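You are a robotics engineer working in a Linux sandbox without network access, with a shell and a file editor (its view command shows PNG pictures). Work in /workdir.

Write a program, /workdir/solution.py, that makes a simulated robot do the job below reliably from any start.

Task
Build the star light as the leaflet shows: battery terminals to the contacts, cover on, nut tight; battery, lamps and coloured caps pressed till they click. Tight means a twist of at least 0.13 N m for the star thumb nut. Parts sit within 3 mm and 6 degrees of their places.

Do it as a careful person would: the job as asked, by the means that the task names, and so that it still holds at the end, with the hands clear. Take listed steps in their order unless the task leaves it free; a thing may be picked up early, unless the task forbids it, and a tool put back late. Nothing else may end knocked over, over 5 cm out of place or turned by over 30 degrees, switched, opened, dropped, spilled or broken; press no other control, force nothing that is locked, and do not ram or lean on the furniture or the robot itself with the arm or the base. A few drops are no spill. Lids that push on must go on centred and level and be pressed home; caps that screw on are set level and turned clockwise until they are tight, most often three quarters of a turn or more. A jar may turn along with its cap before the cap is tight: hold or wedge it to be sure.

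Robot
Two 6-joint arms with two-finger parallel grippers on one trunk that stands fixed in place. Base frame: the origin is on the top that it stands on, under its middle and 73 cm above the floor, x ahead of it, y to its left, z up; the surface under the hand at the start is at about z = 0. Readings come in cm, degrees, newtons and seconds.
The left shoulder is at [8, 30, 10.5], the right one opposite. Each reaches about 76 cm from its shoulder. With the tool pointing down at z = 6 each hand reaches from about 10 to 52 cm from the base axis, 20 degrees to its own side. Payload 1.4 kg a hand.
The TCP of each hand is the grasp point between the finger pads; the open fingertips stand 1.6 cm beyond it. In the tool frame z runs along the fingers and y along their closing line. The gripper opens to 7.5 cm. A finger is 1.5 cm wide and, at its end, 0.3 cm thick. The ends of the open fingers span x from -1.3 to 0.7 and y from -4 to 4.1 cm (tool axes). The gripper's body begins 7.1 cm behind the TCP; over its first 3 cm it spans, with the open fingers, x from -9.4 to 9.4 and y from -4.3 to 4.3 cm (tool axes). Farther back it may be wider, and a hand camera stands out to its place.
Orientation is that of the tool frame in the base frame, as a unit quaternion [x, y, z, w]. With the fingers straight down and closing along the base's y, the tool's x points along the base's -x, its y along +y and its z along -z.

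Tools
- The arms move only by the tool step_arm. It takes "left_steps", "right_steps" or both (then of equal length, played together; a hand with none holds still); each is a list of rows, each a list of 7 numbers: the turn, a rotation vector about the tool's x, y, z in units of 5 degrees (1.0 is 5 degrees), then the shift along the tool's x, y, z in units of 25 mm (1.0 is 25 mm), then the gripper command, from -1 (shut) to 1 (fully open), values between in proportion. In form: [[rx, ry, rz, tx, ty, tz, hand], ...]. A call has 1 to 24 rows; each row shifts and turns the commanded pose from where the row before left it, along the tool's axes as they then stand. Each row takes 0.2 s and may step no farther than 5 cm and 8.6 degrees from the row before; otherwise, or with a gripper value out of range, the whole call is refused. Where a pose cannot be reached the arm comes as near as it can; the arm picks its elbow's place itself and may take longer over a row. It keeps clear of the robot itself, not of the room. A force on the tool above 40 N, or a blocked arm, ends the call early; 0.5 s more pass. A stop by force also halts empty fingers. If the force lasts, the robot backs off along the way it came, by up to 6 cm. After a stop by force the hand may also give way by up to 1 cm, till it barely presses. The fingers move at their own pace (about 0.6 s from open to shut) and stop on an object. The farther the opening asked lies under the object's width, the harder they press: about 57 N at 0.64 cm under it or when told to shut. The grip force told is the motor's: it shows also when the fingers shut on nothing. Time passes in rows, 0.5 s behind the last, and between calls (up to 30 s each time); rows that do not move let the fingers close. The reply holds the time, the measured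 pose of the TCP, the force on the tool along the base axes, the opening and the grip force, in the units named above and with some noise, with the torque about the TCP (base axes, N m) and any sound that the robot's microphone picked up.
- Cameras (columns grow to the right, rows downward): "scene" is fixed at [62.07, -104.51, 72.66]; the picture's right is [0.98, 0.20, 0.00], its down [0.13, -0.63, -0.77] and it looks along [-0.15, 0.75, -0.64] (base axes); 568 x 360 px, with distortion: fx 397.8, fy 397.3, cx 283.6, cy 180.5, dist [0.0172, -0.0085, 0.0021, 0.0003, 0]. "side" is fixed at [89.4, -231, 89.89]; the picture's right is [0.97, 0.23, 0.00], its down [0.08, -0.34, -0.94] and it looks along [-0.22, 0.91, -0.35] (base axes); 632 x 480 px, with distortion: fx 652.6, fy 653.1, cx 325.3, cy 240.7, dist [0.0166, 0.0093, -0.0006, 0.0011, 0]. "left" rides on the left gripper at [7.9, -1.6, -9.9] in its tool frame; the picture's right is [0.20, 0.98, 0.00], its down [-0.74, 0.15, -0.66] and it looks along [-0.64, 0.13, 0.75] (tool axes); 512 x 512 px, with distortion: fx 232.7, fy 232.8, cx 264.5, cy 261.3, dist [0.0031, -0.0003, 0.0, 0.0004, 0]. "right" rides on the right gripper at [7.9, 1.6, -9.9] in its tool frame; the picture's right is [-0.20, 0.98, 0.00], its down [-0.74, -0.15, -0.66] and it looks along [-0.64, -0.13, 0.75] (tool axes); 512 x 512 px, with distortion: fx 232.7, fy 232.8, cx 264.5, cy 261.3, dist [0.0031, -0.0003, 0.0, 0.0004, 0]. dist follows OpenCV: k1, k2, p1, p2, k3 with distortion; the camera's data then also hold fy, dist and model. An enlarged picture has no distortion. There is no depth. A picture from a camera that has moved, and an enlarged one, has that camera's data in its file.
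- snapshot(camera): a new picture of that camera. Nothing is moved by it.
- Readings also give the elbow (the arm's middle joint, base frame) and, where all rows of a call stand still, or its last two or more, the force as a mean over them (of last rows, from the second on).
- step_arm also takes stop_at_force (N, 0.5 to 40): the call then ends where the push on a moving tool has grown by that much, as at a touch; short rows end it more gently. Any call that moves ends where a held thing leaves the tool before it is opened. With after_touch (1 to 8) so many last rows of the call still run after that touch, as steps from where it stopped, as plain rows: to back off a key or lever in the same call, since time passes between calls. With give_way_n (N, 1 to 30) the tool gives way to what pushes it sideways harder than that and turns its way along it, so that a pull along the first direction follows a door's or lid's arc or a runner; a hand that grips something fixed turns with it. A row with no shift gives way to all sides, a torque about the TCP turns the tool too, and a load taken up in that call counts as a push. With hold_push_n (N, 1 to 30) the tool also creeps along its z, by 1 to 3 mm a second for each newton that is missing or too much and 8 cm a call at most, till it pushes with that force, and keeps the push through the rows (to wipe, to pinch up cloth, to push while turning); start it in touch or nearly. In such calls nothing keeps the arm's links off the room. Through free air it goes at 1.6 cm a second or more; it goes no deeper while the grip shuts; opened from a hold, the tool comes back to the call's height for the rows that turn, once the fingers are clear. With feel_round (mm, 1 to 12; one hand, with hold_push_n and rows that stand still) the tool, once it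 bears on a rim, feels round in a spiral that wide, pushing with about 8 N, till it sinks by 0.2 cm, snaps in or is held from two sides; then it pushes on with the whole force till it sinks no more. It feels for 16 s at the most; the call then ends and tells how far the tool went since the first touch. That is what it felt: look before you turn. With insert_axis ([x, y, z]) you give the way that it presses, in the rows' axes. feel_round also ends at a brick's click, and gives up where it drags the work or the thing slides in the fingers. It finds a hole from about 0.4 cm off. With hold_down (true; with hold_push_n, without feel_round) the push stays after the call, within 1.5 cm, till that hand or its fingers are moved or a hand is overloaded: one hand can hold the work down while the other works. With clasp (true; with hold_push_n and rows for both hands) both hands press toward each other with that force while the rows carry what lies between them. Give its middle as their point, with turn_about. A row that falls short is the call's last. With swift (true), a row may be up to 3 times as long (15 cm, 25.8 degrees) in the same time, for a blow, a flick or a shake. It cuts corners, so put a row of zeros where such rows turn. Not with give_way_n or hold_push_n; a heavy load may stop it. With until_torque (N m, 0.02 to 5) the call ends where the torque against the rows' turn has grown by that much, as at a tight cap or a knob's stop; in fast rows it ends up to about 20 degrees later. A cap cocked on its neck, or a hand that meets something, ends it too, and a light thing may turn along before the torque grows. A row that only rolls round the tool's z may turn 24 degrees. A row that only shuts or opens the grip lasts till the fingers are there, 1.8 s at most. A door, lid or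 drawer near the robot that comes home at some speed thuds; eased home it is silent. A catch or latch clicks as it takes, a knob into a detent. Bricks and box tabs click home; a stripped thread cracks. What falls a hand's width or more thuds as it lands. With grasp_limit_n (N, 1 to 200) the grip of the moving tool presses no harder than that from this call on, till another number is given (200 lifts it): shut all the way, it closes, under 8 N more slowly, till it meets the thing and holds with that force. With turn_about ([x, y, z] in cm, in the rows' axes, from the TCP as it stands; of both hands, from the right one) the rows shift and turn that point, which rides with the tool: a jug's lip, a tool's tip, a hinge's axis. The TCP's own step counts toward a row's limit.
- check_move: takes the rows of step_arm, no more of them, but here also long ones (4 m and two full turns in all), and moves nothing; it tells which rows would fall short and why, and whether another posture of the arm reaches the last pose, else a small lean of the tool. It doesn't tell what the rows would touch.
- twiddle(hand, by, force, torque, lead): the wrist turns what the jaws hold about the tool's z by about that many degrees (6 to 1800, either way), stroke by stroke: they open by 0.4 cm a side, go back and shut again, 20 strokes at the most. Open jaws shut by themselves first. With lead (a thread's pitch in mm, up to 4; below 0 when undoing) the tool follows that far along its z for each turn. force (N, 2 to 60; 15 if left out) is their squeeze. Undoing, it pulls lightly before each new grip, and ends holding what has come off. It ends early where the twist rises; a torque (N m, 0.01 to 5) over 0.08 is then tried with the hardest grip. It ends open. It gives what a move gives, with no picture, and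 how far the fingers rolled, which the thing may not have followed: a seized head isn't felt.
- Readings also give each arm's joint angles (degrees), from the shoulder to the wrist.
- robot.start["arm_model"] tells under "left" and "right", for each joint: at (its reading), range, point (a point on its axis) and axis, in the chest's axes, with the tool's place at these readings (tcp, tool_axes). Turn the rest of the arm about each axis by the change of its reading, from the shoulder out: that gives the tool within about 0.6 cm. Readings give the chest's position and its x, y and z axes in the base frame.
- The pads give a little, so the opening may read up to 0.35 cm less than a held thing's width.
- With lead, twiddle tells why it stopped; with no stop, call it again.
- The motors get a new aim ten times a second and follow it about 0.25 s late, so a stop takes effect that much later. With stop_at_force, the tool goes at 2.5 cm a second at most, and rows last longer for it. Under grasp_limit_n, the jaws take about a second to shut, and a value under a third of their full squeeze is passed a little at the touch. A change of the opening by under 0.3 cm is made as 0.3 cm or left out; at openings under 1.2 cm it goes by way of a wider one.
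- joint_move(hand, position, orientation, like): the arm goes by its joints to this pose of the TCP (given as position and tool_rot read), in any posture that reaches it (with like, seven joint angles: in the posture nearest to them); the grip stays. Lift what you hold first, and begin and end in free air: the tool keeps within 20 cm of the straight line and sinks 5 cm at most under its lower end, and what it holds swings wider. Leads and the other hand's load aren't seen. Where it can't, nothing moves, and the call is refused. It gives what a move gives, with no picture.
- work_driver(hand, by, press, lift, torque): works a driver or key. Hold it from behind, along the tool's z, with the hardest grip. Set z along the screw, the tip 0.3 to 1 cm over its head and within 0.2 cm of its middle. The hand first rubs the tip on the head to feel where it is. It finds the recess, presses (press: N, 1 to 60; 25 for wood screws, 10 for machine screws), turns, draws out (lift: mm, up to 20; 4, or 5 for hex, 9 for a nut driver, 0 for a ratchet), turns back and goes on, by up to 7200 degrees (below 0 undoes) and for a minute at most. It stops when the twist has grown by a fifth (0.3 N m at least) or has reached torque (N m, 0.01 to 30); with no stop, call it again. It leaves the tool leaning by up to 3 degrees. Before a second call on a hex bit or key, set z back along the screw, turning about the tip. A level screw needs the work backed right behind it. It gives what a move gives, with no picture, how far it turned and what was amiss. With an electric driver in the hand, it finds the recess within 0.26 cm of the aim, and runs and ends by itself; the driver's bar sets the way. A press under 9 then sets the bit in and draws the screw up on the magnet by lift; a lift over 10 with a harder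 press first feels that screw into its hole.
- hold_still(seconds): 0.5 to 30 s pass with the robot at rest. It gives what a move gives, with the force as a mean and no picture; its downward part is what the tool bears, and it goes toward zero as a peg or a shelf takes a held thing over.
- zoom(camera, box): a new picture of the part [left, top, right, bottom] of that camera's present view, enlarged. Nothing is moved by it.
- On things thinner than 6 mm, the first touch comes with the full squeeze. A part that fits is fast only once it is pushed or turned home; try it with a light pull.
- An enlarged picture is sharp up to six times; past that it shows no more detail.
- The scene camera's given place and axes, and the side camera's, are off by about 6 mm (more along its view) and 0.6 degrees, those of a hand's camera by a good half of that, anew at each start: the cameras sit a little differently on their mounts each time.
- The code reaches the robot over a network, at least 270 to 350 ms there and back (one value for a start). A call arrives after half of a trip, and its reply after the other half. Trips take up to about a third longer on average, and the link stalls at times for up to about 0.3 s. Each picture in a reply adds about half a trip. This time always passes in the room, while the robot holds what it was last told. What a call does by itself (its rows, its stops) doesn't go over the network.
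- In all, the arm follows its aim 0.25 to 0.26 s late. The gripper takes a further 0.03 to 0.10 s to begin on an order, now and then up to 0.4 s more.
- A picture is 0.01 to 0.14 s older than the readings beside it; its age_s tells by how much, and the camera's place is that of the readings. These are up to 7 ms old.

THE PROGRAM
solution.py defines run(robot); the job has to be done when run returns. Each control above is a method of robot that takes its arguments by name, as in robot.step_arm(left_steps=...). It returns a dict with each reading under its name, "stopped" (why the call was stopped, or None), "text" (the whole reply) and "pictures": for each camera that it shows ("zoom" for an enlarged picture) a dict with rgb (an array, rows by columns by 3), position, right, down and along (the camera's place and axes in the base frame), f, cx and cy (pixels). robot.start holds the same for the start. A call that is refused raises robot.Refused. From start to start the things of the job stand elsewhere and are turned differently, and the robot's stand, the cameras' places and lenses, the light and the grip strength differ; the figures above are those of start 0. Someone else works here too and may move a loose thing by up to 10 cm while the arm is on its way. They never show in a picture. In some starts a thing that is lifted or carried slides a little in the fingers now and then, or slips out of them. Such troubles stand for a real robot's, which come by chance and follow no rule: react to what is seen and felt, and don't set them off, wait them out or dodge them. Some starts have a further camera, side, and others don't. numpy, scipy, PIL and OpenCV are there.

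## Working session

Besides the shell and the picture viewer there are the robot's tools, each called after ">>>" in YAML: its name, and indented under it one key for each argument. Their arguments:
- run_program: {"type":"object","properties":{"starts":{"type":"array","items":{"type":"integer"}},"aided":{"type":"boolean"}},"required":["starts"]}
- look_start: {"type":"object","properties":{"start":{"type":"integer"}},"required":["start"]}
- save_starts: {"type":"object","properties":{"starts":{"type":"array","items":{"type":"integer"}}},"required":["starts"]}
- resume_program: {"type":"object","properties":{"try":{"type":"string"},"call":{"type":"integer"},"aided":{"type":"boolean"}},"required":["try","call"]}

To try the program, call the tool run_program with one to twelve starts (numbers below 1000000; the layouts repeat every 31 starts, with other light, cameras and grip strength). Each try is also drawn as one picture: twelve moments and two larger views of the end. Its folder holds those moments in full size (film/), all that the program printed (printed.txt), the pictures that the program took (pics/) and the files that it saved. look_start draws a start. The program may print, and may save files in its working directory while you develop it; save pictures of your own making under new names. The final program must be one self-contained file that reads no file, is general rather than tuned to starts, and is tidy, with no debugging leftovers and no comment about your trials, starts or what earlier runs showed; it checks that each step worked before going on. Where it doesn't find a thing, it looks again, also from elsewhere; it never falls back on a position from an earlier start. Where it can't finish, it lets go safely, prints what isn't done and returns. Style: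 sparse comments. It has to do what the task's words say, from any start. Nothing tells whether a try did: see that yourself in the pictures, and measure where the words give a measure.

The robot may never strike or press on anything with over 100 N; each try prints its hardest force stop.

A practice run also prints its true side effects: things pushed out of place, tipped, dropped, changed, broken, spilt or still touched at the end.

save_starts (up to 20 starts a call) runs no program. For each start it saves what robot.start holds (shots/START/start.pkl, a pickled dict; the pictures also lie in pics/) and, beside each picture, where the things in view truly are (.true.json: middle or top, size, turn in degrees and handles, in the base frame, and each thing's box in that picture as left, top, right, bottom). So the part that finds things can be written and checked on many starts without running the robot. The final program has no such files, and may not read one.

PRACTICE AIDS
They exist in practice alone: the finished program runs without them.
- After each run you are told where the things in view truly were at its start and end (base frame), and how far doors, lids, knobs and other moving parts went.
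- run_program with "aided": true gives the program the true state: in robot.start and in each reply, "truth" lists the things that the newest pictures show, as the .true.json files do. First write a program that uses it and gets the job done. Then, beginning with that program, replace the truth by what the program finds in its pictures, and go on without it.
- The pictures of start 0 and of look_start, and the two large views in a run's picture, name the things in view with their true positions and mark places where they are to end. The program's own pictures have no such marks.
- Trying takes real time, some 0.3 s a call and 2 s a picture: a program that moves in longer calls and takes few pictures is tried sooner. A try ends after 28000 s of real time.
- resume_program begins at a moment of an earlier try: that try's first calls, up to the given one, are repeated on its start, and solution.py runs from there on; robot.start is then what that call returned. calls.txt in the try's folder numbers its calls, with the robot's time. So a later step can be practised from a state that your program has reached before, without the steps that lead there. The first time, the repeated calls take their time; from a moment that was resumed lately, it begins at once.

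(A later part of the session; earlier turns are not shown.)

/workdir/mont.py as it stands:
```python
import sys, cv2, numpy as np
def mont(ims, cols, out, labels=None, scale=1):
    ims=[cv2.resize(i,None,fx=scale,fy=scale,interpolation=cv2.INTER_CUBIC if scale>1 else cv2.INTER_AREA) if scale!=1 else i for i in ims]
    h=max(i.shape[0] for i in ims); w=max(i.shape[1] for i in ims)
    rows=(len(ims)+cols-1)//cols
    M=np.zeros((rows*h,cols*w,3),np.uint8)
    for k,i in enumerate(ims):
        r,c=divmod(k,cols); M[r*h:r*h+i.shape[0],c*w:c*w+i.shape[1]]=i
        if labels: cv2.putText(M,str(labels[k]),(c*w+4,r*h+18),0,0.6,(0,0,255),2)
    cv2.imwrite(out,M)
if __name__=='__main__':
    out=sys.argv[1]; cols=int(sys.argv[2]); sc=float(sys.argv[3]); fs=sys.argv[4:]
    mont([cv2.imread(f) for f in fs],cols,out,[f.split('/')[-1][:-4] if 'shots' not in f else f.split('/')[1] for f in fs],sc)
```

```bash
cd /workdir; ./L 020_start12 "CHECKPOINT surveyed" 170 | grep -v "lower" | head -70; echo; ./L 020_start7 "CHECKPOINT surveyed" 170 | grep -v "lower\|regrip" | head -135
```

```text
[35 61s] CHECKPOINT surveyed
[35 61s] CHOOSE battery [0.46]
[38 75s] confirm battery [(0.73), (0.74)] 0.74 [ 0.16 0.15 -0.04 -0.81 1.54 -0.43] [-22.07 -6.47 1.71] [-0.02 -0.02 1. ]
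[38 75s] plan battery 0.3 open 4.15016 width 2.55016 True tool z [-0.02 -0.02 -1. ] y [ 0.07 1. -0.02] [-0.2 0.17 0.04 0.81 1.54 0.43]
[42 82s] at grip [-0.05 0.08 -0.09] [0.19 0.08 0.05] [-0.5 0.1 2.1]
[43 84s] closed 2.51 2.55016 31.4 [-0.1 0.04 -0.16]
[45 86s] in hand battery 0.62 0.59 dp [ 0.13 0.03 -0.09] dz [-0.18 -0.59 0. ] at [0.08 0.03 1.12] 2.51
[45 86s] CHECKPOINT []
[45 86s] bring battery [(0.2)] [ 0. -0.01 -1. ]
[48 90s] in hand battery 0.65 0.62 dp [-0.04 -0.01 0.04] dz [ 0.53 0.21 -0. ] at [0.03 0.02 1.16] 2.51
[50 90s] sight 0.79 766 [-0.09 0.1 -0.09 -0.14 0.06 0.15]
[53 95s] sink 0.4 [0.07 0.04 0.36] 0.4 [0.6 0.7 1.4]
[54 97s] sunk [ 0.06 0.1 -0.08] 0.03 [-3.8 -1.6 4.1]
[55 99s] press 10 [-0.95 0.17 4.33] [-0.5 -1.3 7.5] 2.51
[56 101s] press 15 [-0.95 0.17 4.26] [-2.6 -1.4 11.8] 2.51
[57 103s] press 20 [-0.96 0.15 4.21] [-0.4 -1.8 16.9] 2.51
[58 105s] press 25 [-1.08 -0.01 4.02] [ 3.7 -2.5 23.9] 2.51
[59 107s] press 30 [-1.12 -0.07 3.75] [ 4.6 -2.1 29. ] 2.51
[64 112s] sight 0.74 885 [-0.14 0.1 -0.01 -0.03 0.14 0.08]
[64 112s] sits battery 0.75 0.71 [ 0.11 -0.01 -0.05 -1.69 0.61 0.09]
[64 112s] TROUBLE the battery is not fast
[69 118s] sight 0.75 842 [-0.08 0.07 -0.05 0.03 0.23 -0.05]
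[73 124s] at grip [-0.03 -0. 0.03] [ 0.29 -0.48 -0.17] [ 0.1 -0.4 0.3]
[74 126s] closed 2.51 2.55016 31.1 [-0.01 0.11 0. ]
[75 128s] SOUND heard snap
[75 128s] press 10 [-1.08 0.18 4.59] [-0.9 -1.8 8.4] 2.51
[80 133s] sight 0.73 896 [-0.1 0.08 0. 0.01 0.15 0.04]
[80 133s] sits battery 0.77 0.73 [ 0.08 -0.01 -0.14 -0.13 0.91 0.3 ]
[80 133s] CHECKPOINT ['battery']
[80 133s] CHOOSE cover [0.34]
[83 138s] confirm cover [(0.82), (0.86)] 0.8 [-0.12 -0.12 0.17 0.89 -0.43 0.72] [-33.03 -5.8 2.03] [0.02 0.02 1. ]
[83 138s] plan cover 0.5 open 5.6 width 4.0 True tool z [-0.03 0.01 -1. ] y [-0.89 -0.46 0.02] [ 0.12 -0.14 -0.17 -0.89 -0.43 -0.72]
[87 146s] at grip [-0.05 0.1 -0.01] [ 0.43 -0.29 -0.44] [0. 0.4 2.6]
[88 148s] closed 3.91 4.0 22.0 [-0.09 0.05 -0.21]
[90 150s] in hand cover 0.71 0.67 dp [-0.05 0.03 -0.24] dz [-0.25 0.16 0. ] at [0.07 0.03 1.05] 3.91
[90 150s] CHECKPOINT ['battery']
[90 150s] bring cover [(0.3)] [ 0.01 -0. -1. ]
[93 156s] in hand cover 0.81 0.73 dp [0.01 0. 0.01] dz [ 0.13 0.13 -0. ] at [0.08 0.03 1.06] 3.91
[95 156s] sight 0.72 598 [-0.12 0.11 -0.1 -0.09 0.19 0.02]
[99 162s] sink 1.0 [0.05 0.03 0.99] 1.04 [-0.3 -0.1 1.7]
[100 164s] STOP step_arm stopped in row 1 (right hand): the force on the tool changed by as much as was asked; the commanded pose now lies on the row's line, as far along
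[100 164s] sink 0.6 [0.12 0.14 0.98] 0.98 [-6.6 -0.8 -1.9]
[101 166s] sunk [-0.06 0.05 -0.09] 0.12 [2.7 0.3 7.9]
[105 168s] sight 0.7 694 [-0.13 0.06 -0.01 -0.08 0.24 0.02]
[105 168s] sits cover 0.91 0.9 [-0.11 -0.1 -0.13 0.12 -1.36 0.27]
[105 168s] CHECKPOINT ['cover']
[105 168s] CHOOSE nut [0.38]
[108 173s] confirm nut [(0.58), (0.6)] 0.56 [ 0.03 0.08 0.01 -0.44 0.34 -0.86] [-19.9 -12.35 1.63] [-0. -0.01 1. ]
[108 173s] plan nut 0.3 open 3.956 width 2.356 True tool z [-0. -0.01 -1. ] y [-0.76 0.65 -0. ] [-0.09 -0.01 -0.01 -0.08 0.55 20.86]
[111 176s] confirm nut [(0.54), (0.58)] 0.53 [ 0.01 0.01 0.02 0.15 0.09 -0.81] [-19.89 -12.33 1.64] [-0.01 -0. 1. ]
[111 176s] plan nut 0.3 open 3.956 width 2.356 True tool z [-0.01 -0. -1. ] y [-0.62 0.78 0. ] [-0.02 -0. -0.02 -0.17 -0.05 10.81]
[115 184s] at grip [-0. -0.04 0.05] [ 0.09 -0.38 0.65] [-1. 0.2 1.8]
[116 186s] closed 2.17 2.356 21.5 [ 0.03 0.06 -0.11]
[118 188s] in hand nut 0.52 0.58 dp [-0.08 0.03 -0.2 ] dz [-0.17 0.05 0. ] at [-0.11 0.03 1. ] 2.17
[118 188s] CHECKPOINT ['cover']
[118 188s] bring nut [(0.7)] [-0.01 0. -1. ]
[121 194s] in hand nut 0.35 0.43 dp [ 0.04 0.04 -0.05] dz [-3.31 12.33 1.47] at [-0.07 0.07 0.95] 2.17
[121 194s] bring nut [(inf)] [-0.08 0.21 -0.97]
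[121 194s] TROUBLE no place to set the nut down
[122 197s] bring nut [(inf)] [-0.08 0.21 -0.97]
[122 197s] TROUBLE no place to set the nut down
[123 199s] bring nut [(inf)] [-0.08 0.21 -0.97]
[123 199s] TROUBLE no place to set the nut down
[124 201s] bring nut [(inf)] [-0.08 0.21 -0.97]
[124 201s] TROUBLE no place to set the nut down
[125 203s] bring nut [(inf)] [-0.08 0.21 -0.97]
[125 203s] TROUBLE no place to set the nut down
[126 205s] bring nut [(inf)] [-0.08 0.21 -0.97]
[126 205s] TROUBLE no place to set the nut down
[127 207s] bring nut [(inf)] [-0.08 0.21 -0.97]

[34 61s] CHECKPOINT surveyed
[34 61s] CHOOSE battery [0.52]
[37 76s] confirm battery [(0.68), (0.68)] 0.69 [ 0.09 -0.06 -0.02 -0.37 1.01 -0.1 ] [-24.12 -4.09 1.7 ] [-0.02 -0. 1. ]
[37 76s] plan battery 0.3 open 4.15016 width 2.55016 True tool z [ 0. -0.02 -1. ] y [-1. -0.06 -0. ] [-0.11 -0.05 0.02 0.37 1.01 0.1 ]
[41 84s] at grip [ 0.03 -0.01 -0.01] [ 0.29 -0.18 0.16] [-0.4 -0.5 1.9]
[42 85s] closed 2.52 2.55016 31.3 [ 0.04 -0.08 -0.18]
[44 87s] in hand battery 0.43 0.44 dp [-0.24 -0.16 -0.15] dz [0.55 0.74 0. ] at [-0.25 -0.16 1.14] 2.52
[44 87s] CHECKPOINT []
[44 87s] bring battery [(0.3)] [-0.01 0.01 -1. ]
[47 93s] in hand battery 0.62 0.61 dp [-0.03 -0.02 0.04] dz [-0.04 0.3 0. ] at [-0.28 -0.18 1.19] 2.52
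[49 93s] sight 0.73 785 [-0.03 0.14 -0.11 0.02 0.09 -0.08]
[52 98s] sink 0.4 [0.02 0.05 0.36] 0.37 [ 0.4 -0.8 0.5]
[53 100s] sunk [-0.1 0.02 0. ] 0.2 [ 0.7 -1.5 7.1]
[54 102s] press 10 [-1.34 0.33 4.38] [ 1.9 -1.4 10.3] 2.52
[55 104s] SOUND heard snap
[55 104s] press 15 [-1.34 0.32 4.26] [ 5.3 -2. 15.9] 2.52
[60 109s] sight 0.71 877 [-0.09 0.08 -0.02 0.09 0.06 0.03]
[60 109s] sits battery 0.74 0.72 [ 0.08 -0.02 -0.14 -1.88 1. 0.04]
[60 109s] CHECKPOINT ['battery']
[60 109s] CHOOSE cover [5.23]
[63 116s] confirm cover [(0.92), (0.95)] 0.89 [ 0.27 -0. -0.06 -0.49 0.09 0.02] [-34.18 2.36 1.84] [0.18 0.05 0.98]
[63 116s] plan cover 4.7 open 5.6 width 4.0 True tool z [ 0.19 -0.01 -0.98] y [-0.31 -0.95 -0.05] [ 0.28 -0.01 0.06 -0.49 -0.09 -0.02]
[70 127s] at grip [0.04 0.06 0.38] [-0.1 0.37 -0.79] [-1.1 -5.1 -0.6]
[71 129s] closed 3.93 4.0 21.5 [0.11 0.06 0.36]
[73 131s] in hand cover 0.87 0.87 dp [-0.13 -0.15 -0.11] dz [ 0.07 -0.13 0. ] at [-0.22 -0.15 1.55] 3.93
[73 131s] CHECKPOINT ['battery']
[73 131s] bring cover [(inf)] [ 0.01 0. -1. ]
[73 131s] set down cover 0.8 [-22. 3. 2.05] [0. 0. 1.] [-0.01 -0. -1. ]
[78 143s] CHECKPOINT ['battery']
[78 143s] CHOOSE cover [0.61]
[82 149s] confirm cover [(0.81), (0.84)] 0.75 [ 0.14 -0.04 -0.1 -0.26 0.04 -0.1 ] [-22.14 3.04 1.95] [-0. -0. 1.]
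[82 149s] plan cover 0.4 open 5.6 width 4.0 True tool z [ 0. 0. -1.] y [-0. -1. -0.] [-0.14 -0.04 0.1 0.26 0.04 0.1 ]
[86 157s] at grip [-0.06 0.09 0.02] [-0.48 -0.52 0.51] [-0.5 -0.9 2.6]
[87 158s] closed 3.93 4.0 22.0 [ 0.02 0.05 -0.12]
[89 160s] in hand cover 0.83 0.78 dp [ 0.11 -0.13 -0.02] dz [ 1.43 -0.66 0. ] at [ 0.17 -0.13 1.31] 3.93
[89 160s] CHECKPOINT ['battery']
[89 160s] bring cover [(0.4)] [-0.02 -0. -1. ]
[93 169s] in hand cover 0.7 0.66 dp [-0.01 -0.01 0.02] dz [0.04 0.14 0. ] at [ 0.16 -0.15 1.33] 3.93
[95 169s] sight 0.74 599 [ 0.08 0.04 -0.13 -0.02 -0.04 -0.22]
[99 175s] sink 1.0 [-0.03 0. 1.05] 1.16 [4.2 0.1 4. ]
[100 176s] sink 0.6 [-0.08 0.01 0.78] 0.97 [ 5.2 -1.2 7. ]
[101 178s] sunk [-0.11 0.02 0.67] 0.81 [3.1 0.3 5.2]
[102 181s] STOP step_arm stopped in row 3 (right hand): it sank and bears again, or is held from two sides; the commanded pose is now the measured one
[102 181s] felt [-0.24 0.02 -0.08] -0.06 [-3.4 0.3 0.7]
[106 183s] sight 0.71 665 [ 0.05 -0.01 -0.02 -0. 0.08 -0.24]
[106 183s] sits cover 0.89 0.86 [-0.12 -0.08 -0.11 0.19 -1.19 0.31]
[106 183s] CHECKPOINT ['cover']
[106 183s] CHOOSE nut [0.36]
[109 188s] confirm nut [(0.56), (0.58)] 0.53 [-0.07 0.11 -0.02 0.04 0.81 13.63] [-21.93 -13.6 1.62] [-0.01 0. 1. ]
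[109 188s] plan nut 0.4 open 3.956 width 2.356 True tool z [-0.01 0. -1. ] y [-0.59 0.81 0.01] [-0.09 0.09 0.02 -0.65 0.49 26.37]
[112 192s] confirm nut [(0.49), (0.51)] 0.48 [ 0.04 0.02 0.1 -0.66 -0.67 -17.53] [-21.89 -13.57 1.72] [-0. -0.01 1. ]
[112 192s] plan nut 0.3 open 3.956 width 2.356 True tool z [-0. -0.01 -1. ] y [-0.85 0.52 -0. ] [ -0.04 0.01 -0.1 0.94 0.08 -22.47]
[115 196s] confirm nut [(0.54), (0.58)] 0.55 [ 0.02 -0.04 -0.15 0.12 0.5 10.03] [-21.89 -13.62 1.57] [-0.01 -0.01 1. ]
[115 196s] plan nut 0.3 open 3.956 width 2.356 True tool z [-0.01 -0.01 -1. ] y [-0.62 0.78 0. ] [ 0.03 -0.04 0.15 -0.49 0.19 19.97]
[122 207s] at grip [ 0.01 -0.17 0.14] [ 0.12 -0.17 0.36] [-0.1 1.3 2. ]
[123 209s] closed 2.24 2.356 21.4 [-0.07 -0.12 0.04]
[125 211s] in hand nut 0.36 0.47 dp [-0.16 -0.12 -0.14] dz [2.04 2.03 0.06] at [-0.26 -0.12 1.15] 2.24
[125 211s] CHECKPOINT ['cover']
[125 211s] bring nut [(0.9)] [ 0.02 -0.04 -1. ]
[128 217s] in hand nut 0.29 0.37 dp [ 0.04 0.02 -0.03] dz [5.34 2.38 0.56] at [-0.22 -0.1 1.12] 2.24
[130 217s] sight 0.78 791 [ 0.12 0.07 -0.13 -0.32 -0.24 -0.12]
[135 224s] sink 0.8 [ 0.13 -0.02 0.99] 1.09 [2.5 1.6 3.5]
[136 226s] STOP step_arm stopped in row 1 (right hand): the force on the tool changed by as much as was asked; the commanded pose now lies on the row's line, as far along
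[136 226s] sink 0.4 [ 0.22 -0.02 1. ] 1.0 [-5.8 -2.3 -1.4]
[137 228s] sunk [0.16 0.09 0.52] 0.73 [0.7 1.8 7.7]
[138 245s] felt [0.01 0.23 0.15] 0.38 [-3.4 -1.5 8.5]
[141 251s] stroke [-0.05 -0.35 -0.17] [-0.07 -0.24 0.12] 2.24 -55.36082621432134
[145 254s] sight 0.79 864 [ 0.03 0.24 -0.06 -0.1 -0.15 0.09]
[150 268s] stroke [-0.35 0.22 -0.06] [-0.09 -0.29 0.1 ] 2.18 93.30367221255831
[155 277s] sight 0.72 853 [ 0.06 0.25 -0.07 -0.17 -0.3 0.25]
[160 290s] stroke [-0.47 0.27 -0.1 ] [-0.11 -0.04 0.13] 2.31 92.8005796775399
[165 299s] sight 0.8 828 [ 0.06 0.28 -0.05 -0.12 -0.26 0.15]
[170 312s] stroke [-0.59 0.33 -0.05] [-0.14 -0.12 0.05] 2.17 93.54662874866474
[175 322s] sight 0.79 841 [ 0.11 0.28 -0.08 -0.09 -0.17 0.12]
[180 335s] stroke [-0.48 0.29 -0.03] [-0.09 -0.18 0.06] 2.31 93.31756313930731
[185 344s] sight 0.8 824 [ 0. 0.3 -0.07 -0.1 -0.16 0.39]
[190 358s] stroke [-0.51 0.32 -0.1 ] [-0.01 -0.27 0.03] 2.18 93.29549991926727
[195 368s] sight 0.79 851 [ 0.03 0.32 -0.08 -0.15 -0.27 0.42]
[200 381s] stroke [-0.43 0.3 -0.09] [-0.05 -0.15 0.07] 2.31 93.24845899276258
[205 390s] sight 0.79 840 [ 0.03 0.31 -0.08 -0.14 -0.19 0.36]
[210 405s] stroke [-0.57 0.35 -0.11] [-0.03 -0.2 0.02] 2.18 93.11379307163148
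[215 415s] sight 0.8 841 [ 0.02 0.37 -0.09 -0.17 -0.21 0.58]
[220 428s] stroke [-0.6 0.33 -0.11] [-0.06 -0.13 0.01] 2.33 93.0547954349591
[225 438s] sight 0.79 846 [-0. 0.36 -0.08 -0.11 -0.15 0.53]
[230 453s] stroke [-0.48 0.25 -0.1 ] [-0.05 -0.26 -0.01] 2.18 93.11302381861302
[235 462s] sight 0.8 837 [ 0.05 0.34 -0.07 -0.16 -0.25 0.5 ]
[240 475s] stroke [-0.45 0.26 -0.13] [-0.07 -0.18 0.05] 2.31 93.16537227788616
[245 484s] sight 0.78 847 [ 0.05 0.36 -0.07 -0.18 -0.26 0.55]
[249 494s] STOP step_arm stopped in row 14 (right hand): the torque grew by the amount asked; the commanded pose is now the measured one
[249 494s] stroke [-0.46 -0.27 -0.01] [-0.08 -0.02 -0.25] 2.18 -12.828075855611152
[250 495s] twist [0. 0.09 0.08] 2.17 -12.8136228689807
[251 497s] twist [-0.02 -0.02 0.3 ] 2.18 -11.357850007649695
[255 500s] sight 0.78 741 [ 0.05 0.07 -0.07 -0.28 0.05 0.35]
[255 500s] sits nut 0.54 0.7 [ 0.01 0.01 -0.04 -0.72 -0.28 -0.41]
[255 500s] CHECKPOINT ['nut']
[255 500s] CHOOSE lamp [9.37 6.33 6.49 2.68 1.32]
[258 508s] confirm lamp [(0.59), (0.6)] 0.58 [ 0.03 -0.02 0.12 -0.03 -0.81 -0.08] [-30.96 7.52 1.65] [-1. -0. 0.02]
[258 508s] plan lamp 1.1 open 3.17 width 1.57 True tool z [ 0. 0.69 -0.72] y [-1. 0. 0.] [ 0.09 0.02 -0.07 -0.02 0.81 -0.02]
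[262 516s] at grip [-0.03 0.03 0. ] [ 0.3 -0.31 -0.55] [ 0.7 -0.5 2.2]
[263 518s] closed 1.4 1.57 21.3 [-0.01 0.13 0. ]
[265 520s] in hand lamp 0.07 0.21 dp [-0.03 0.06 0.16] dz [ 5.67 -15.48 10.14] at [-0.08 0.06 1.36] 1.4
[265 520s] CHECKPOINT ['nut']
[265 520s] bring lamp [(inf), (9.9), (2.7), (0.7), (1.2)] [ 0.66 -0.23 -0.71]
[268 526s] in hand lamp 0.45 0.28 dp [ 0.19 -0.24 0.27] dz [-6.47 8.37 -4.72] at [ 0.14 -0.24 1.47] 1.4
[270 526s] sight 0.86 675 [ 0.02 0.46 -0.13 -0.33 -0.13 0.43]
[273 531s] sink 0.9 [0.17 0.03 1.26] 1.41 [-2.5 2.1 5.5]
[274 533s] sunk [ 0.31 -0.02 1.22] 1.39 [-1.8 1.8 6.1]
[275 537s] STOP step_arm stopped in row 3 (right hand): it sank and bears again, or is held from two sides; the commanded pose is now the measured one
[275 537s] felt [0.12 0.05 0.31] 0.32 [ 0.8 -0.2 0.3]
[276 539s] press 10 [-5.82 -6.42 5.05] [-5.2 8.3 11. ] 1.4
[277 541s] press 15 [-5.79 -6.43 4.81] [-8.8 9.4 17.8] 1.42
[278 543s] press 20 [-5.8 -6.5 4.76] [-8.4 9.1 21.6] 1.42
[279 545s] press 25 [-5.8 -6.6 4.66] [-9.6 5.9 26.8] 1.42
[280 548s] press 30 [-5.77 -6.7 4.43] [-9.8 7.9 33.2] 1.42
[285 552s] sight 0.79 771 [ 0.19 0.45 -0.1 -0.16 -0.16 0.98]
[285 552s] sits lamp 0.83 0.79 [-0.01 0. 0.1 0.42 -0.34 -0.02]
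[285 552s] TROUBLE the lamp is not fast
[290 560s] sight 0.77 945 [ 0.31 0.26 -0.05 0.1 -0.28 0.71]
[294 566s] at grip [0.04 0.04 0.11] [-0.4 -0.62 0.67] [-0.7 -0.7 1.7]
[295 568s] closed 1.4 1.57 22.0 [-0.04 0.08 -0.04]
[296 570s] press 10 [-4.89 -6.91 5.43] [-2.9 -1. 7.4] 1.4
[297 572s] press 15 [-4.89 -6.94 5.39] [-2.3 -0.5 12.5] 1.4
[298 574s] press 20 [-4.89 -6.97 5.25] [ 2.3 0.9 21.5] 1.4
[299 576s] press 25 [-4.87 -6.97 4.96] [ 1.5 1.7 21.3] 1.42
[300 578s] press 30 [-5.02 -7.16 4.56] [ 3.1 1.5 28.6] 1.4
[305 584s] sight 0.74 970 [ 0.31 0.21 -0.04 0.06 -0.24 0.86]
[305 584s] sits lamp 0.64 0.71 [-0.01 -0.05 0.21 -0.31 0.11 0.45]
[305 584s] TROUBLE the lamp is not fast
[310 590s] sight 0.77 914 [ 0.33 0.23 -0.07 0.18 -0.14 0.84]
[314 596s] at grip [ 0.07 0.05 -0.02] [-0.46 0.48 -0.33] [-0.4 0.2 1.9]
[315 598s] closed 1.46 1.57 22.3 [-0.07 0.14 -0.12]
[316 600s] press 10 [-4.89 -6.91 5.32] [-2. -0.8 8.6] 1.46
[317 602s] press 15 [-4.86 -6.94 5.28] [ 1.9 0.4 14.1] 1.46
[318 604s] press 20 [-4.89 -6.95 5.23] [ 0.7 0.5 21.2] 1.46
[319 606s] SOUND heard snap
```

```bash
cd /workdir && ./L 020_start7 "319 606s" 150 | grep -v "lower\|regrip\|sight\|CHECKP\|at grip" | head -120; python3 mont.py m.png 8 0.45 $(ls runs/020_start7/d0[2-6]*{hand,sits}.jpg runs/020_start12/d01*hand.jpg | sort | head -40)
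```

```text
[319 606s] SOUND heard snap
[319 606s] press 25 [-4.94 -7. 5.03] [ 1.5 0.3 23.3] 1.46
[324 611s] sits lamp 0.66 0.74 [-0.03 -0.01 0.11 -0.37 -0.39 -0.07]
[324 611s] CHOOSE lamp [12.36 6.38 6.48 3.25]
[327 619s] confirm lamp [(0.35), (0.34)] 0.34 [ 0.03 -0.08 -0.12 -1.93 -0.41 0.03] [-38.62 -11.25 0.75] [-1. -0. 0.02]
[328 619s] cand lamp [-37.07 -10.52 1.67] lamp 0.35 2
[329 619s] confirm lamp [(0.53), (0.56)] 0.52 [-0. 0.11 0.29 0.52 0.2 0.06] [-28.03 -7.54 1.69] [-1. 0. 0.01]
[329 619s] plan lamp 3.2 open 3.17 width 1.57 True tool z [-0.68 -0.17 -0.71] y [ 0.24 -0.97 0. ] [ 0.21 -0.1 -0.21 0.37 -0.2 0.37]
[337 636s] closed 1.4 1.57 21.9 [0.05 0.03 0.28]
[339 637s] in hand lamp 0.14 0.13 dp [ 0.03 -0.13 0.13] dz [5.3 5.1 6.47] at [ 0.17 -0.13 1.6 ] 1.4
[339 637s] bring lamp [(inf), (inf), (1.3), (1.1)] [ 0.7 0.02 -0.71]
[342 643s] in hand lamp 0.53 0.4 dp [ 0.11 -0.21 0.19] dz [-6.49 6.39 -5.06] at [ 0.25 -0.21 1.65] 1.4
[342 643s] bring lamp [(1.3), (3.9), (1.4), (1.0)] [ 0.6 -0.06 -0.8 ]
[344 645s] in hand lamp 0.5 0.36 dp [-0.04 -0.01 0.07] dz [-0.43 -0.15 -0.33] at [ 0.21 -0.23 1.72] 1.4
[350 651s] sink 0.9 [-0.1 0.16 0.99] 1.04 [ 0. -0.7 1.6]
[351 652s] STOP step_arm stopped in row 1 (right hand): the force on the tool changed by as much as was asked; the commanded pose now lies on the row'
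[351 652s] sink 0.5 [0.01 0.34 1.09] 1.09 [-3.4 -5.7 -0.1]
[352 654s] sunk [0.16 0.23 0.76] 0.89 [-0.2 1. 5. ]
[353 659s] STOP step_arm stopped in row 3 (right hand): it sank and bears again, or is held from two sides; the commanded pose is now the measured one
[353 659s] felt [0.75 0.5 0.29] 0.32 [-0.7 -0.6 0.9]
[354 661s] press 10 [-8.82 3.17 5.29] [-4.9 3.9 11.4] 1.42
[355 663s] press 15 [-8.81 3.17 5.15] [-8.7 6.1 16. ] 1.42
[356 665s] press 20 [-8.65 3.14 4.84] [-13.4 7. 21. ] 1.42
[357 667s] press 25 [-8.58 3.1 4.6 ] [-18.4 9.3 26.8] 1.42
[358 669s] press 30 [-8.57 2.91 4.06] [-13.9 5.5 34.8] 1.4
[363 674s] sits lamp 0.03 0.07 [ 0.38 -0.25 0.05 0.24 0.22 -0.1 ]
[363 674s] TROUBLE the lamp does not sit right
[365 678s] CHOOSE lamp [6.41 6.49 3.26]
[368 683s] confirm lamp [(0.2), (0.43)] 0.39 [ 0.78 -0.13 0.46 -25.04 75.68 61.52] [-7.45 2.76 4.68] [-0.92 0.3 0.26]
[369 683s] cand lamp [-37.21 -10.43 1.67] lamp 0.22 2
[370 683s] confirm lamp [(0.35), (0.35)] 0.34 [ 0.05 0.02 -0.02 -0.04 -0.25 3.04] [-7.48 2.77 4.63] [-0.9 0.35 0.26]
[370 683s] TROUBLE the lamp has moved
[372 691s] CHOOSE lamp [6.42 6.4 ]
[375 696s] cand lamp [-38.33 -11.43 1.67] lamp 0.57 3
[376 696s] cand lamp [-28.26 -19.58 1.67] lamp 0.18 2
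[377 696s] confirm lamp [(0.44), (0.46)] 0.43 [ 0.09 0.13 0.03 0.25 -2.72 5.42] [-28.55 -14.29 1.73] [-1. 0.08 0.05]
[377 696s] plan lamp 6.3 open 3.17 width 1.57 False tool z [ 0.01 0.05 -1. ] y [-0.99 0.15 -0. ] [ 0.03 0.13 0.09 0.01 -2.71 0.33]
[382 709s] closed 1.43 1.57 21.5 [-0.01 0.02 -0.09]
[384 711s] in hand lamp 0.11 0.28 dp [-0.07 -0.11 -0.18] dz [ 0.01 -1.19 1.14] at [-0.03 -0.11 0.98] 1.43
[384 711s] set down lamp 2.6 [-22. 3. 1.68] [-1. 0. 0.] [-0.03 0.07 -1. ]
[389 722s] CHOOSE lamp [12.52 6.28 2.03]
[393 731s] cand lamp [-13.68 12.63 1.67] lamp 0.27 2
[394 731s] confirm lamp [(0.58), (0.61)] 0.56 [ 0.02 0.03 0.57 2.48 -0.8 -0.08] [-22.53 2.78 1.67] [-1. -0. 0.01]
[394 731s] plan lamp 1.3 open 3.17 width 1.57 True tool z [ 0.72 0.23 -0.65] y [-0.3 0.95 0. ] [ 0.5 0.01 -0.39 1.82 -4.19 1.69]
[402 748s] closed 1.42 1.57 20.3 [0.04 0.1 0.31]
[404 749s] in hand lamp 0.5 0.38 dp [ 0.01 -0.11 0.32] dz [ 1.98 -6.07 2.24] at [ 0.17 -0.11 1.74] 1.42
[404 749s] bring lamp [(2.9), (4.4), (1.6), (1.6)] [ 0.68 -0. -0.73]
[407 757s] in hand lamp 0.5 0.37 dp [ 0.02 -0.14 0.13] dz [-3.96 12. -3.5 ] at [ 0.19 -0.25 1.88] 1.4
[407 757s] bring lamp [(0.9), (4.0), (1.2), (0.9)] [ 0.61 -0.07 -0.79]
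[410 760s] in hand lamp 0.65 0.57 dp [0.04 0.03 0.01] dz [-4.84 -1.09 -3.41] at [ 0.22 -0.22 1.89] 1.42
[410 760s] bring lamp [(0.8), (1.2), (1.1), (0.7)] [ 0.52 -0.05 -0.85]
[412 762s] in hand lamp 0.58 0.5 dp [-0.05 -0. 0.07] dz [ 0.88 -1.43 0.44] at [ 0.17 -0.23 1.96] 1.4
[418 768s] sink 0.9 [-0.01 -0.07 0.9 ] 0.9 [ 2. 4.1 -0.2]
[419 769s] sink 0.5 [-0.02 0.14 0.8 ] 0.81 [0.5 0.3 0.7]
[420 771s] sunk [0.22 0.07 0.53] 0.72 [-1.6 0.2 6.9]
[421 788s] felt [0.21 0.11 0.14] 0.37 [ 1. -3.6 8.3]
[422 790s] press 10 [-9.4 2.64 5.72] [ 3.9 4.9 10.9] 1.4
[423 792s] press 15 [-9.28 2.65 5.51] [ 1.4 0.5 15. ] 1.42
[424 794s] press 20 [-9.05 2.71 4.74] [ 3.5 -0.6 15.6] 1.42
[425 796s] press 25 [-8.9 2.57 4.41] [ 0.9 0.7 22.8] 1.42
[426 798s] press 30 [-8.91 2.52 4. ] [ 0.3 3.9 27.9] 1.42
[431 803s] sits lamp 0.0 0.08 [ 0.24 0.29 0.08 -0.58 0.36 -0.06]
[431 803s] TROUBLE the lamp does not sit right
[433 807s] CHOOSE lamp [12.47 6.38 3.21]
[436 811s] confirm lamp [(0.0), (0.21)] 0.16 [ 0.69 0.89 0.39 18.07 115.49 44.64] [-7.55 3.79 4.61] [-0.67 0.64 -0.37]
[436 811s] TROUBLE the lamp has moved
[438 817s] CHOOSE lamp [12.39 6.43]
[441 821s] cand lamp [-15.85 -15.05 1.67] lamp 0.27 3
[442 821s] confirm lamp [(0.72), (0.74)] 0.71 [ 0.01 -0.15 -0.02 -0.39 -0.07 -0.02] [-20.19 -8.98 1.66] [-1. 0. 0.01]
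[442 821s] plan lamp 6.4 open 3.17 width 1.57 False tool z [ 0.24 -0.06 -0.97] y [-0.25 -0.97 -0. ] [ 0.02 -0.14 0.02 0.1 -0.07 -0.38]
[449 835s] closed 1.4 1.57 22.4 [0.01 0.01 0.13]
[451 836s] in hand lamp 0.27 0.33 dp [-0.36 -0.18 0.25] dz [ 1.38 -0.33 -4.48] at [-0.37 -0.18 1.65] 1.4
[451 836s] set down lamp 1.8 [-22. -10. 1.68] [-1. 0. 0.] [ 0.19 0.17 -0.97]
[456 846s] CHOOSE lamp [12.57 1.55]
[460 854s] cand lamp [ 21.67 -14.03 1.67] lamp 0.39 3
[461 854s] confirm lamp [(0.57), (0.61)] 0.56 [ 0.01 -0.01 0.41 0.83 -0.95 -0.04] [-22.32 -10.26 1.68] [-1. -0. 0.02]
[461 854s] plan lamp 1.3 open 3.17 width 1.57 True tool z [ 0.59 0.48 -0.66] y [-0.63 0.78 0. ] [ 0.25 0.02 -0.31 0.63 0.95 0.54]
[466 867s] closed 1.43 1.57 21.6 [-0.08 0.1 -0.03]
[468 868s] in hand lamp 0.3 0.22 dp [-0.12 0.14 -0.05] dz [ 11.52 -16.11 17.32] at [-0.14 0.14 1.19] 1.43
[468 868s] bring lamp [(1.9), (8.2), (0.9), (0.8)] [ 0.63 0. -0.77]
[471 876s] in hand lamp 0.61 0.52 dp [-0.02 -0.24 0.32] dz [-6.58 6.38 -4.27] at [-0.05 -0.24 1.56] 1.43
[471 876s] bring lamp [(1.2), (1.5), (1.3), (0.9)] [ 0.53 -0.02 -0.85]
[474 879s] in hand lamp 0.58 0.43 dp [-0.19 -0.01 0.18] dz [ 4.81 -1.26 3.14] at [-0.24 -0.25 1.74] 1.43
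[479 884s] sink 0.9 [0.1 0.04 0.94] 0.98 [0.6 0.5 1.2]
[480 885s] sink 0.5 [ 0.04 -0.01 0.64] 0.67 [-0.1 -0.2 1.2]
[481 886s] sink 0.1 [ 0.22 -0.02 0.57] 0.73 [-2.2 1.3 6.2]
[482 888s] sunk [ 0.3 -0. 0.54] 0.75 [-2.6 1.4 8.1]
[483 905s] felt [0.44 0.05 0.32] 0.57 [-1.3 0.8 9.5]
[484 922s] STOP step_arm stopped in row 3 (right hand): it sank and bears again, or is held from two sides; the commanded pose is now the measured one
[484 922s] felt [-0.49 -0.46 -0.43] -0.39 [-1.4 -1.4 1.4]
[485 924s] press 10 [-9.83 2.14 4.87] [-5.1 3.4 11. ] 1.4
[486 926s] press 15 [-9.78 2.12 4.75] [-11.3 6. 15.7] 1.4
[487 928s] press 20 [-9.75 2.09 4.61] [-16. 4.4 23.2] 1.4
[488 930s] press 25 [-9.74 1.96 4.31] [-15. 5.1 27.4] 1.4
[489 932s] press 30 [-9.74 1.87 4.09] [-15.4 3.3 35.1] 1.4
[494 937s] sits lamp 0.21 0.18 [ 0.08 -0.04 0.03 2.28 1.27 -0.01]
[494 937s] TROUBLE the lamp does not sit right
[496 941s] CHOOSE lamp [12.48 3.3 inf]
[499 946s] confirm lamp [(0.16), (0.63)] 0.61 [ 0.17 -0.26 0.11 9.28 86.35 15.17] [-8.16 2.61 4.33] [-0.96 0.27 0.06]
[500 946s] confirm lamp [(0.71), (0.73)] 0.7 [-0.01 -0. 0. 0.05 0.19 29. ] [-8.15 2.6 4.34] [-0.71 0.7 0.06]
[500 946s] plan lamp 6.7 open 3.17 width 1.57 False tool z [ 0.06 0. -1. ] y [ 0.08 -1. 0. ] [ 0.31 0.12 -0.02 0.96 3.2 -33.37]
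[503 953s] confirm lamp [(0.72), (0.75)] 0.71 [ 0.08 0.22 -0.08 -1.93 -1.05 0.11] [-8.26 2.81 4.44] [-0.71 0.7 0.09]
[503 953s] plan lamp 6.4 open 3.17 width 1.57 False tool z [ 0.35 0.03 -0.94] y [ 0.09 -1. 0. ] [-0.42 -0.21 -0.05 0.13 17.1 -0.62]
[510 965s] closed 1.46 1.57 22.1 [ 0.04 0.14 -0.04]
[512 966s] in hand lamp 0.56 0.53 dp [ 0.09 -0.12 -0.23] dz [-0.89 0.55 2.93] at [-0.15 -0.12 1. ] 1.46
[512 966s] set down lamp 1.8 [-22. -10. 1.68] [-1. 0. 0.] [ 0.28 -0.17 -0.95]
[517 976s] CHOOSE lamp [12.35 4.3 inf]
[520 981s] cand lamp [-24.16 -20.82 1.67] lamp 0.29 2
[521 981s] confirm lamp [(0.52), (0.54)] 0.52 [ 0.01 -0.12 0.49 -0.18 -0.8 0.12] [-21.7 -10.41 1.68] [-1. 0. 0.01]
[521 981s] plan lamp 1.2 open 3.17 width 1.57 True tool z [-0.58 0.48 -0.65] y [-0.64 -0.77 0. ] [ 0.3 0.12 -0.37 -0.14 0.8 -0.12]
[526 992s] closed 1.46 1.57 22.1 [ 0.1 0.14 -0.04]
[528 994s] in hand lamp 0.12 0.15 dp [-0.18 0.14 0.18] dz [ 8.92 -15.05 12.71] at [-0.25 0.14 1.39] 1.46
[528 994s] bring lamp [(3.7), (inf), (0.7), (0.6)] [ 0.63 0.12 -0.77]
[531 999s] in hand lamp 0.43 0.36 dp [-0.13 0.06 0.39] dz [ -5.11 -17.84 -0.39] at [-0.2 0.06 1.6 ] 1.46
[531 999s] bring lamp [(3.3), (5.2), (3.8), (3.2)] [ 0.59 0.22 -0.77]
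[534 1003s] in hand lamp 0.5 0.39 dp [-0.05 -0.28 0.15] dz [-0.25 21.47 -3.43] at [-0.25 -0.22 1.75] 1.46
[534 1003s] bring lamp [(0.9), (2.1), (1.0), (0.7)] [ 0.55 0.06 -0.83]
[537 1007s] in hand lamp 0.55 0.45 dp [-0.06 0. 0.08] dz [ 1.16 -0.96 0.71] at [-0.31 -0.22 1.83] 1.46
[545 1015s] sink 0.9 [ 0.03 -0.17 0.96] 0.97 [2.1 2.4 0.5]
[546 1016s] sink 0.5 [-0.08 0.04 0.75] 0.79 [ 0.4 -0.5 1.7]
```

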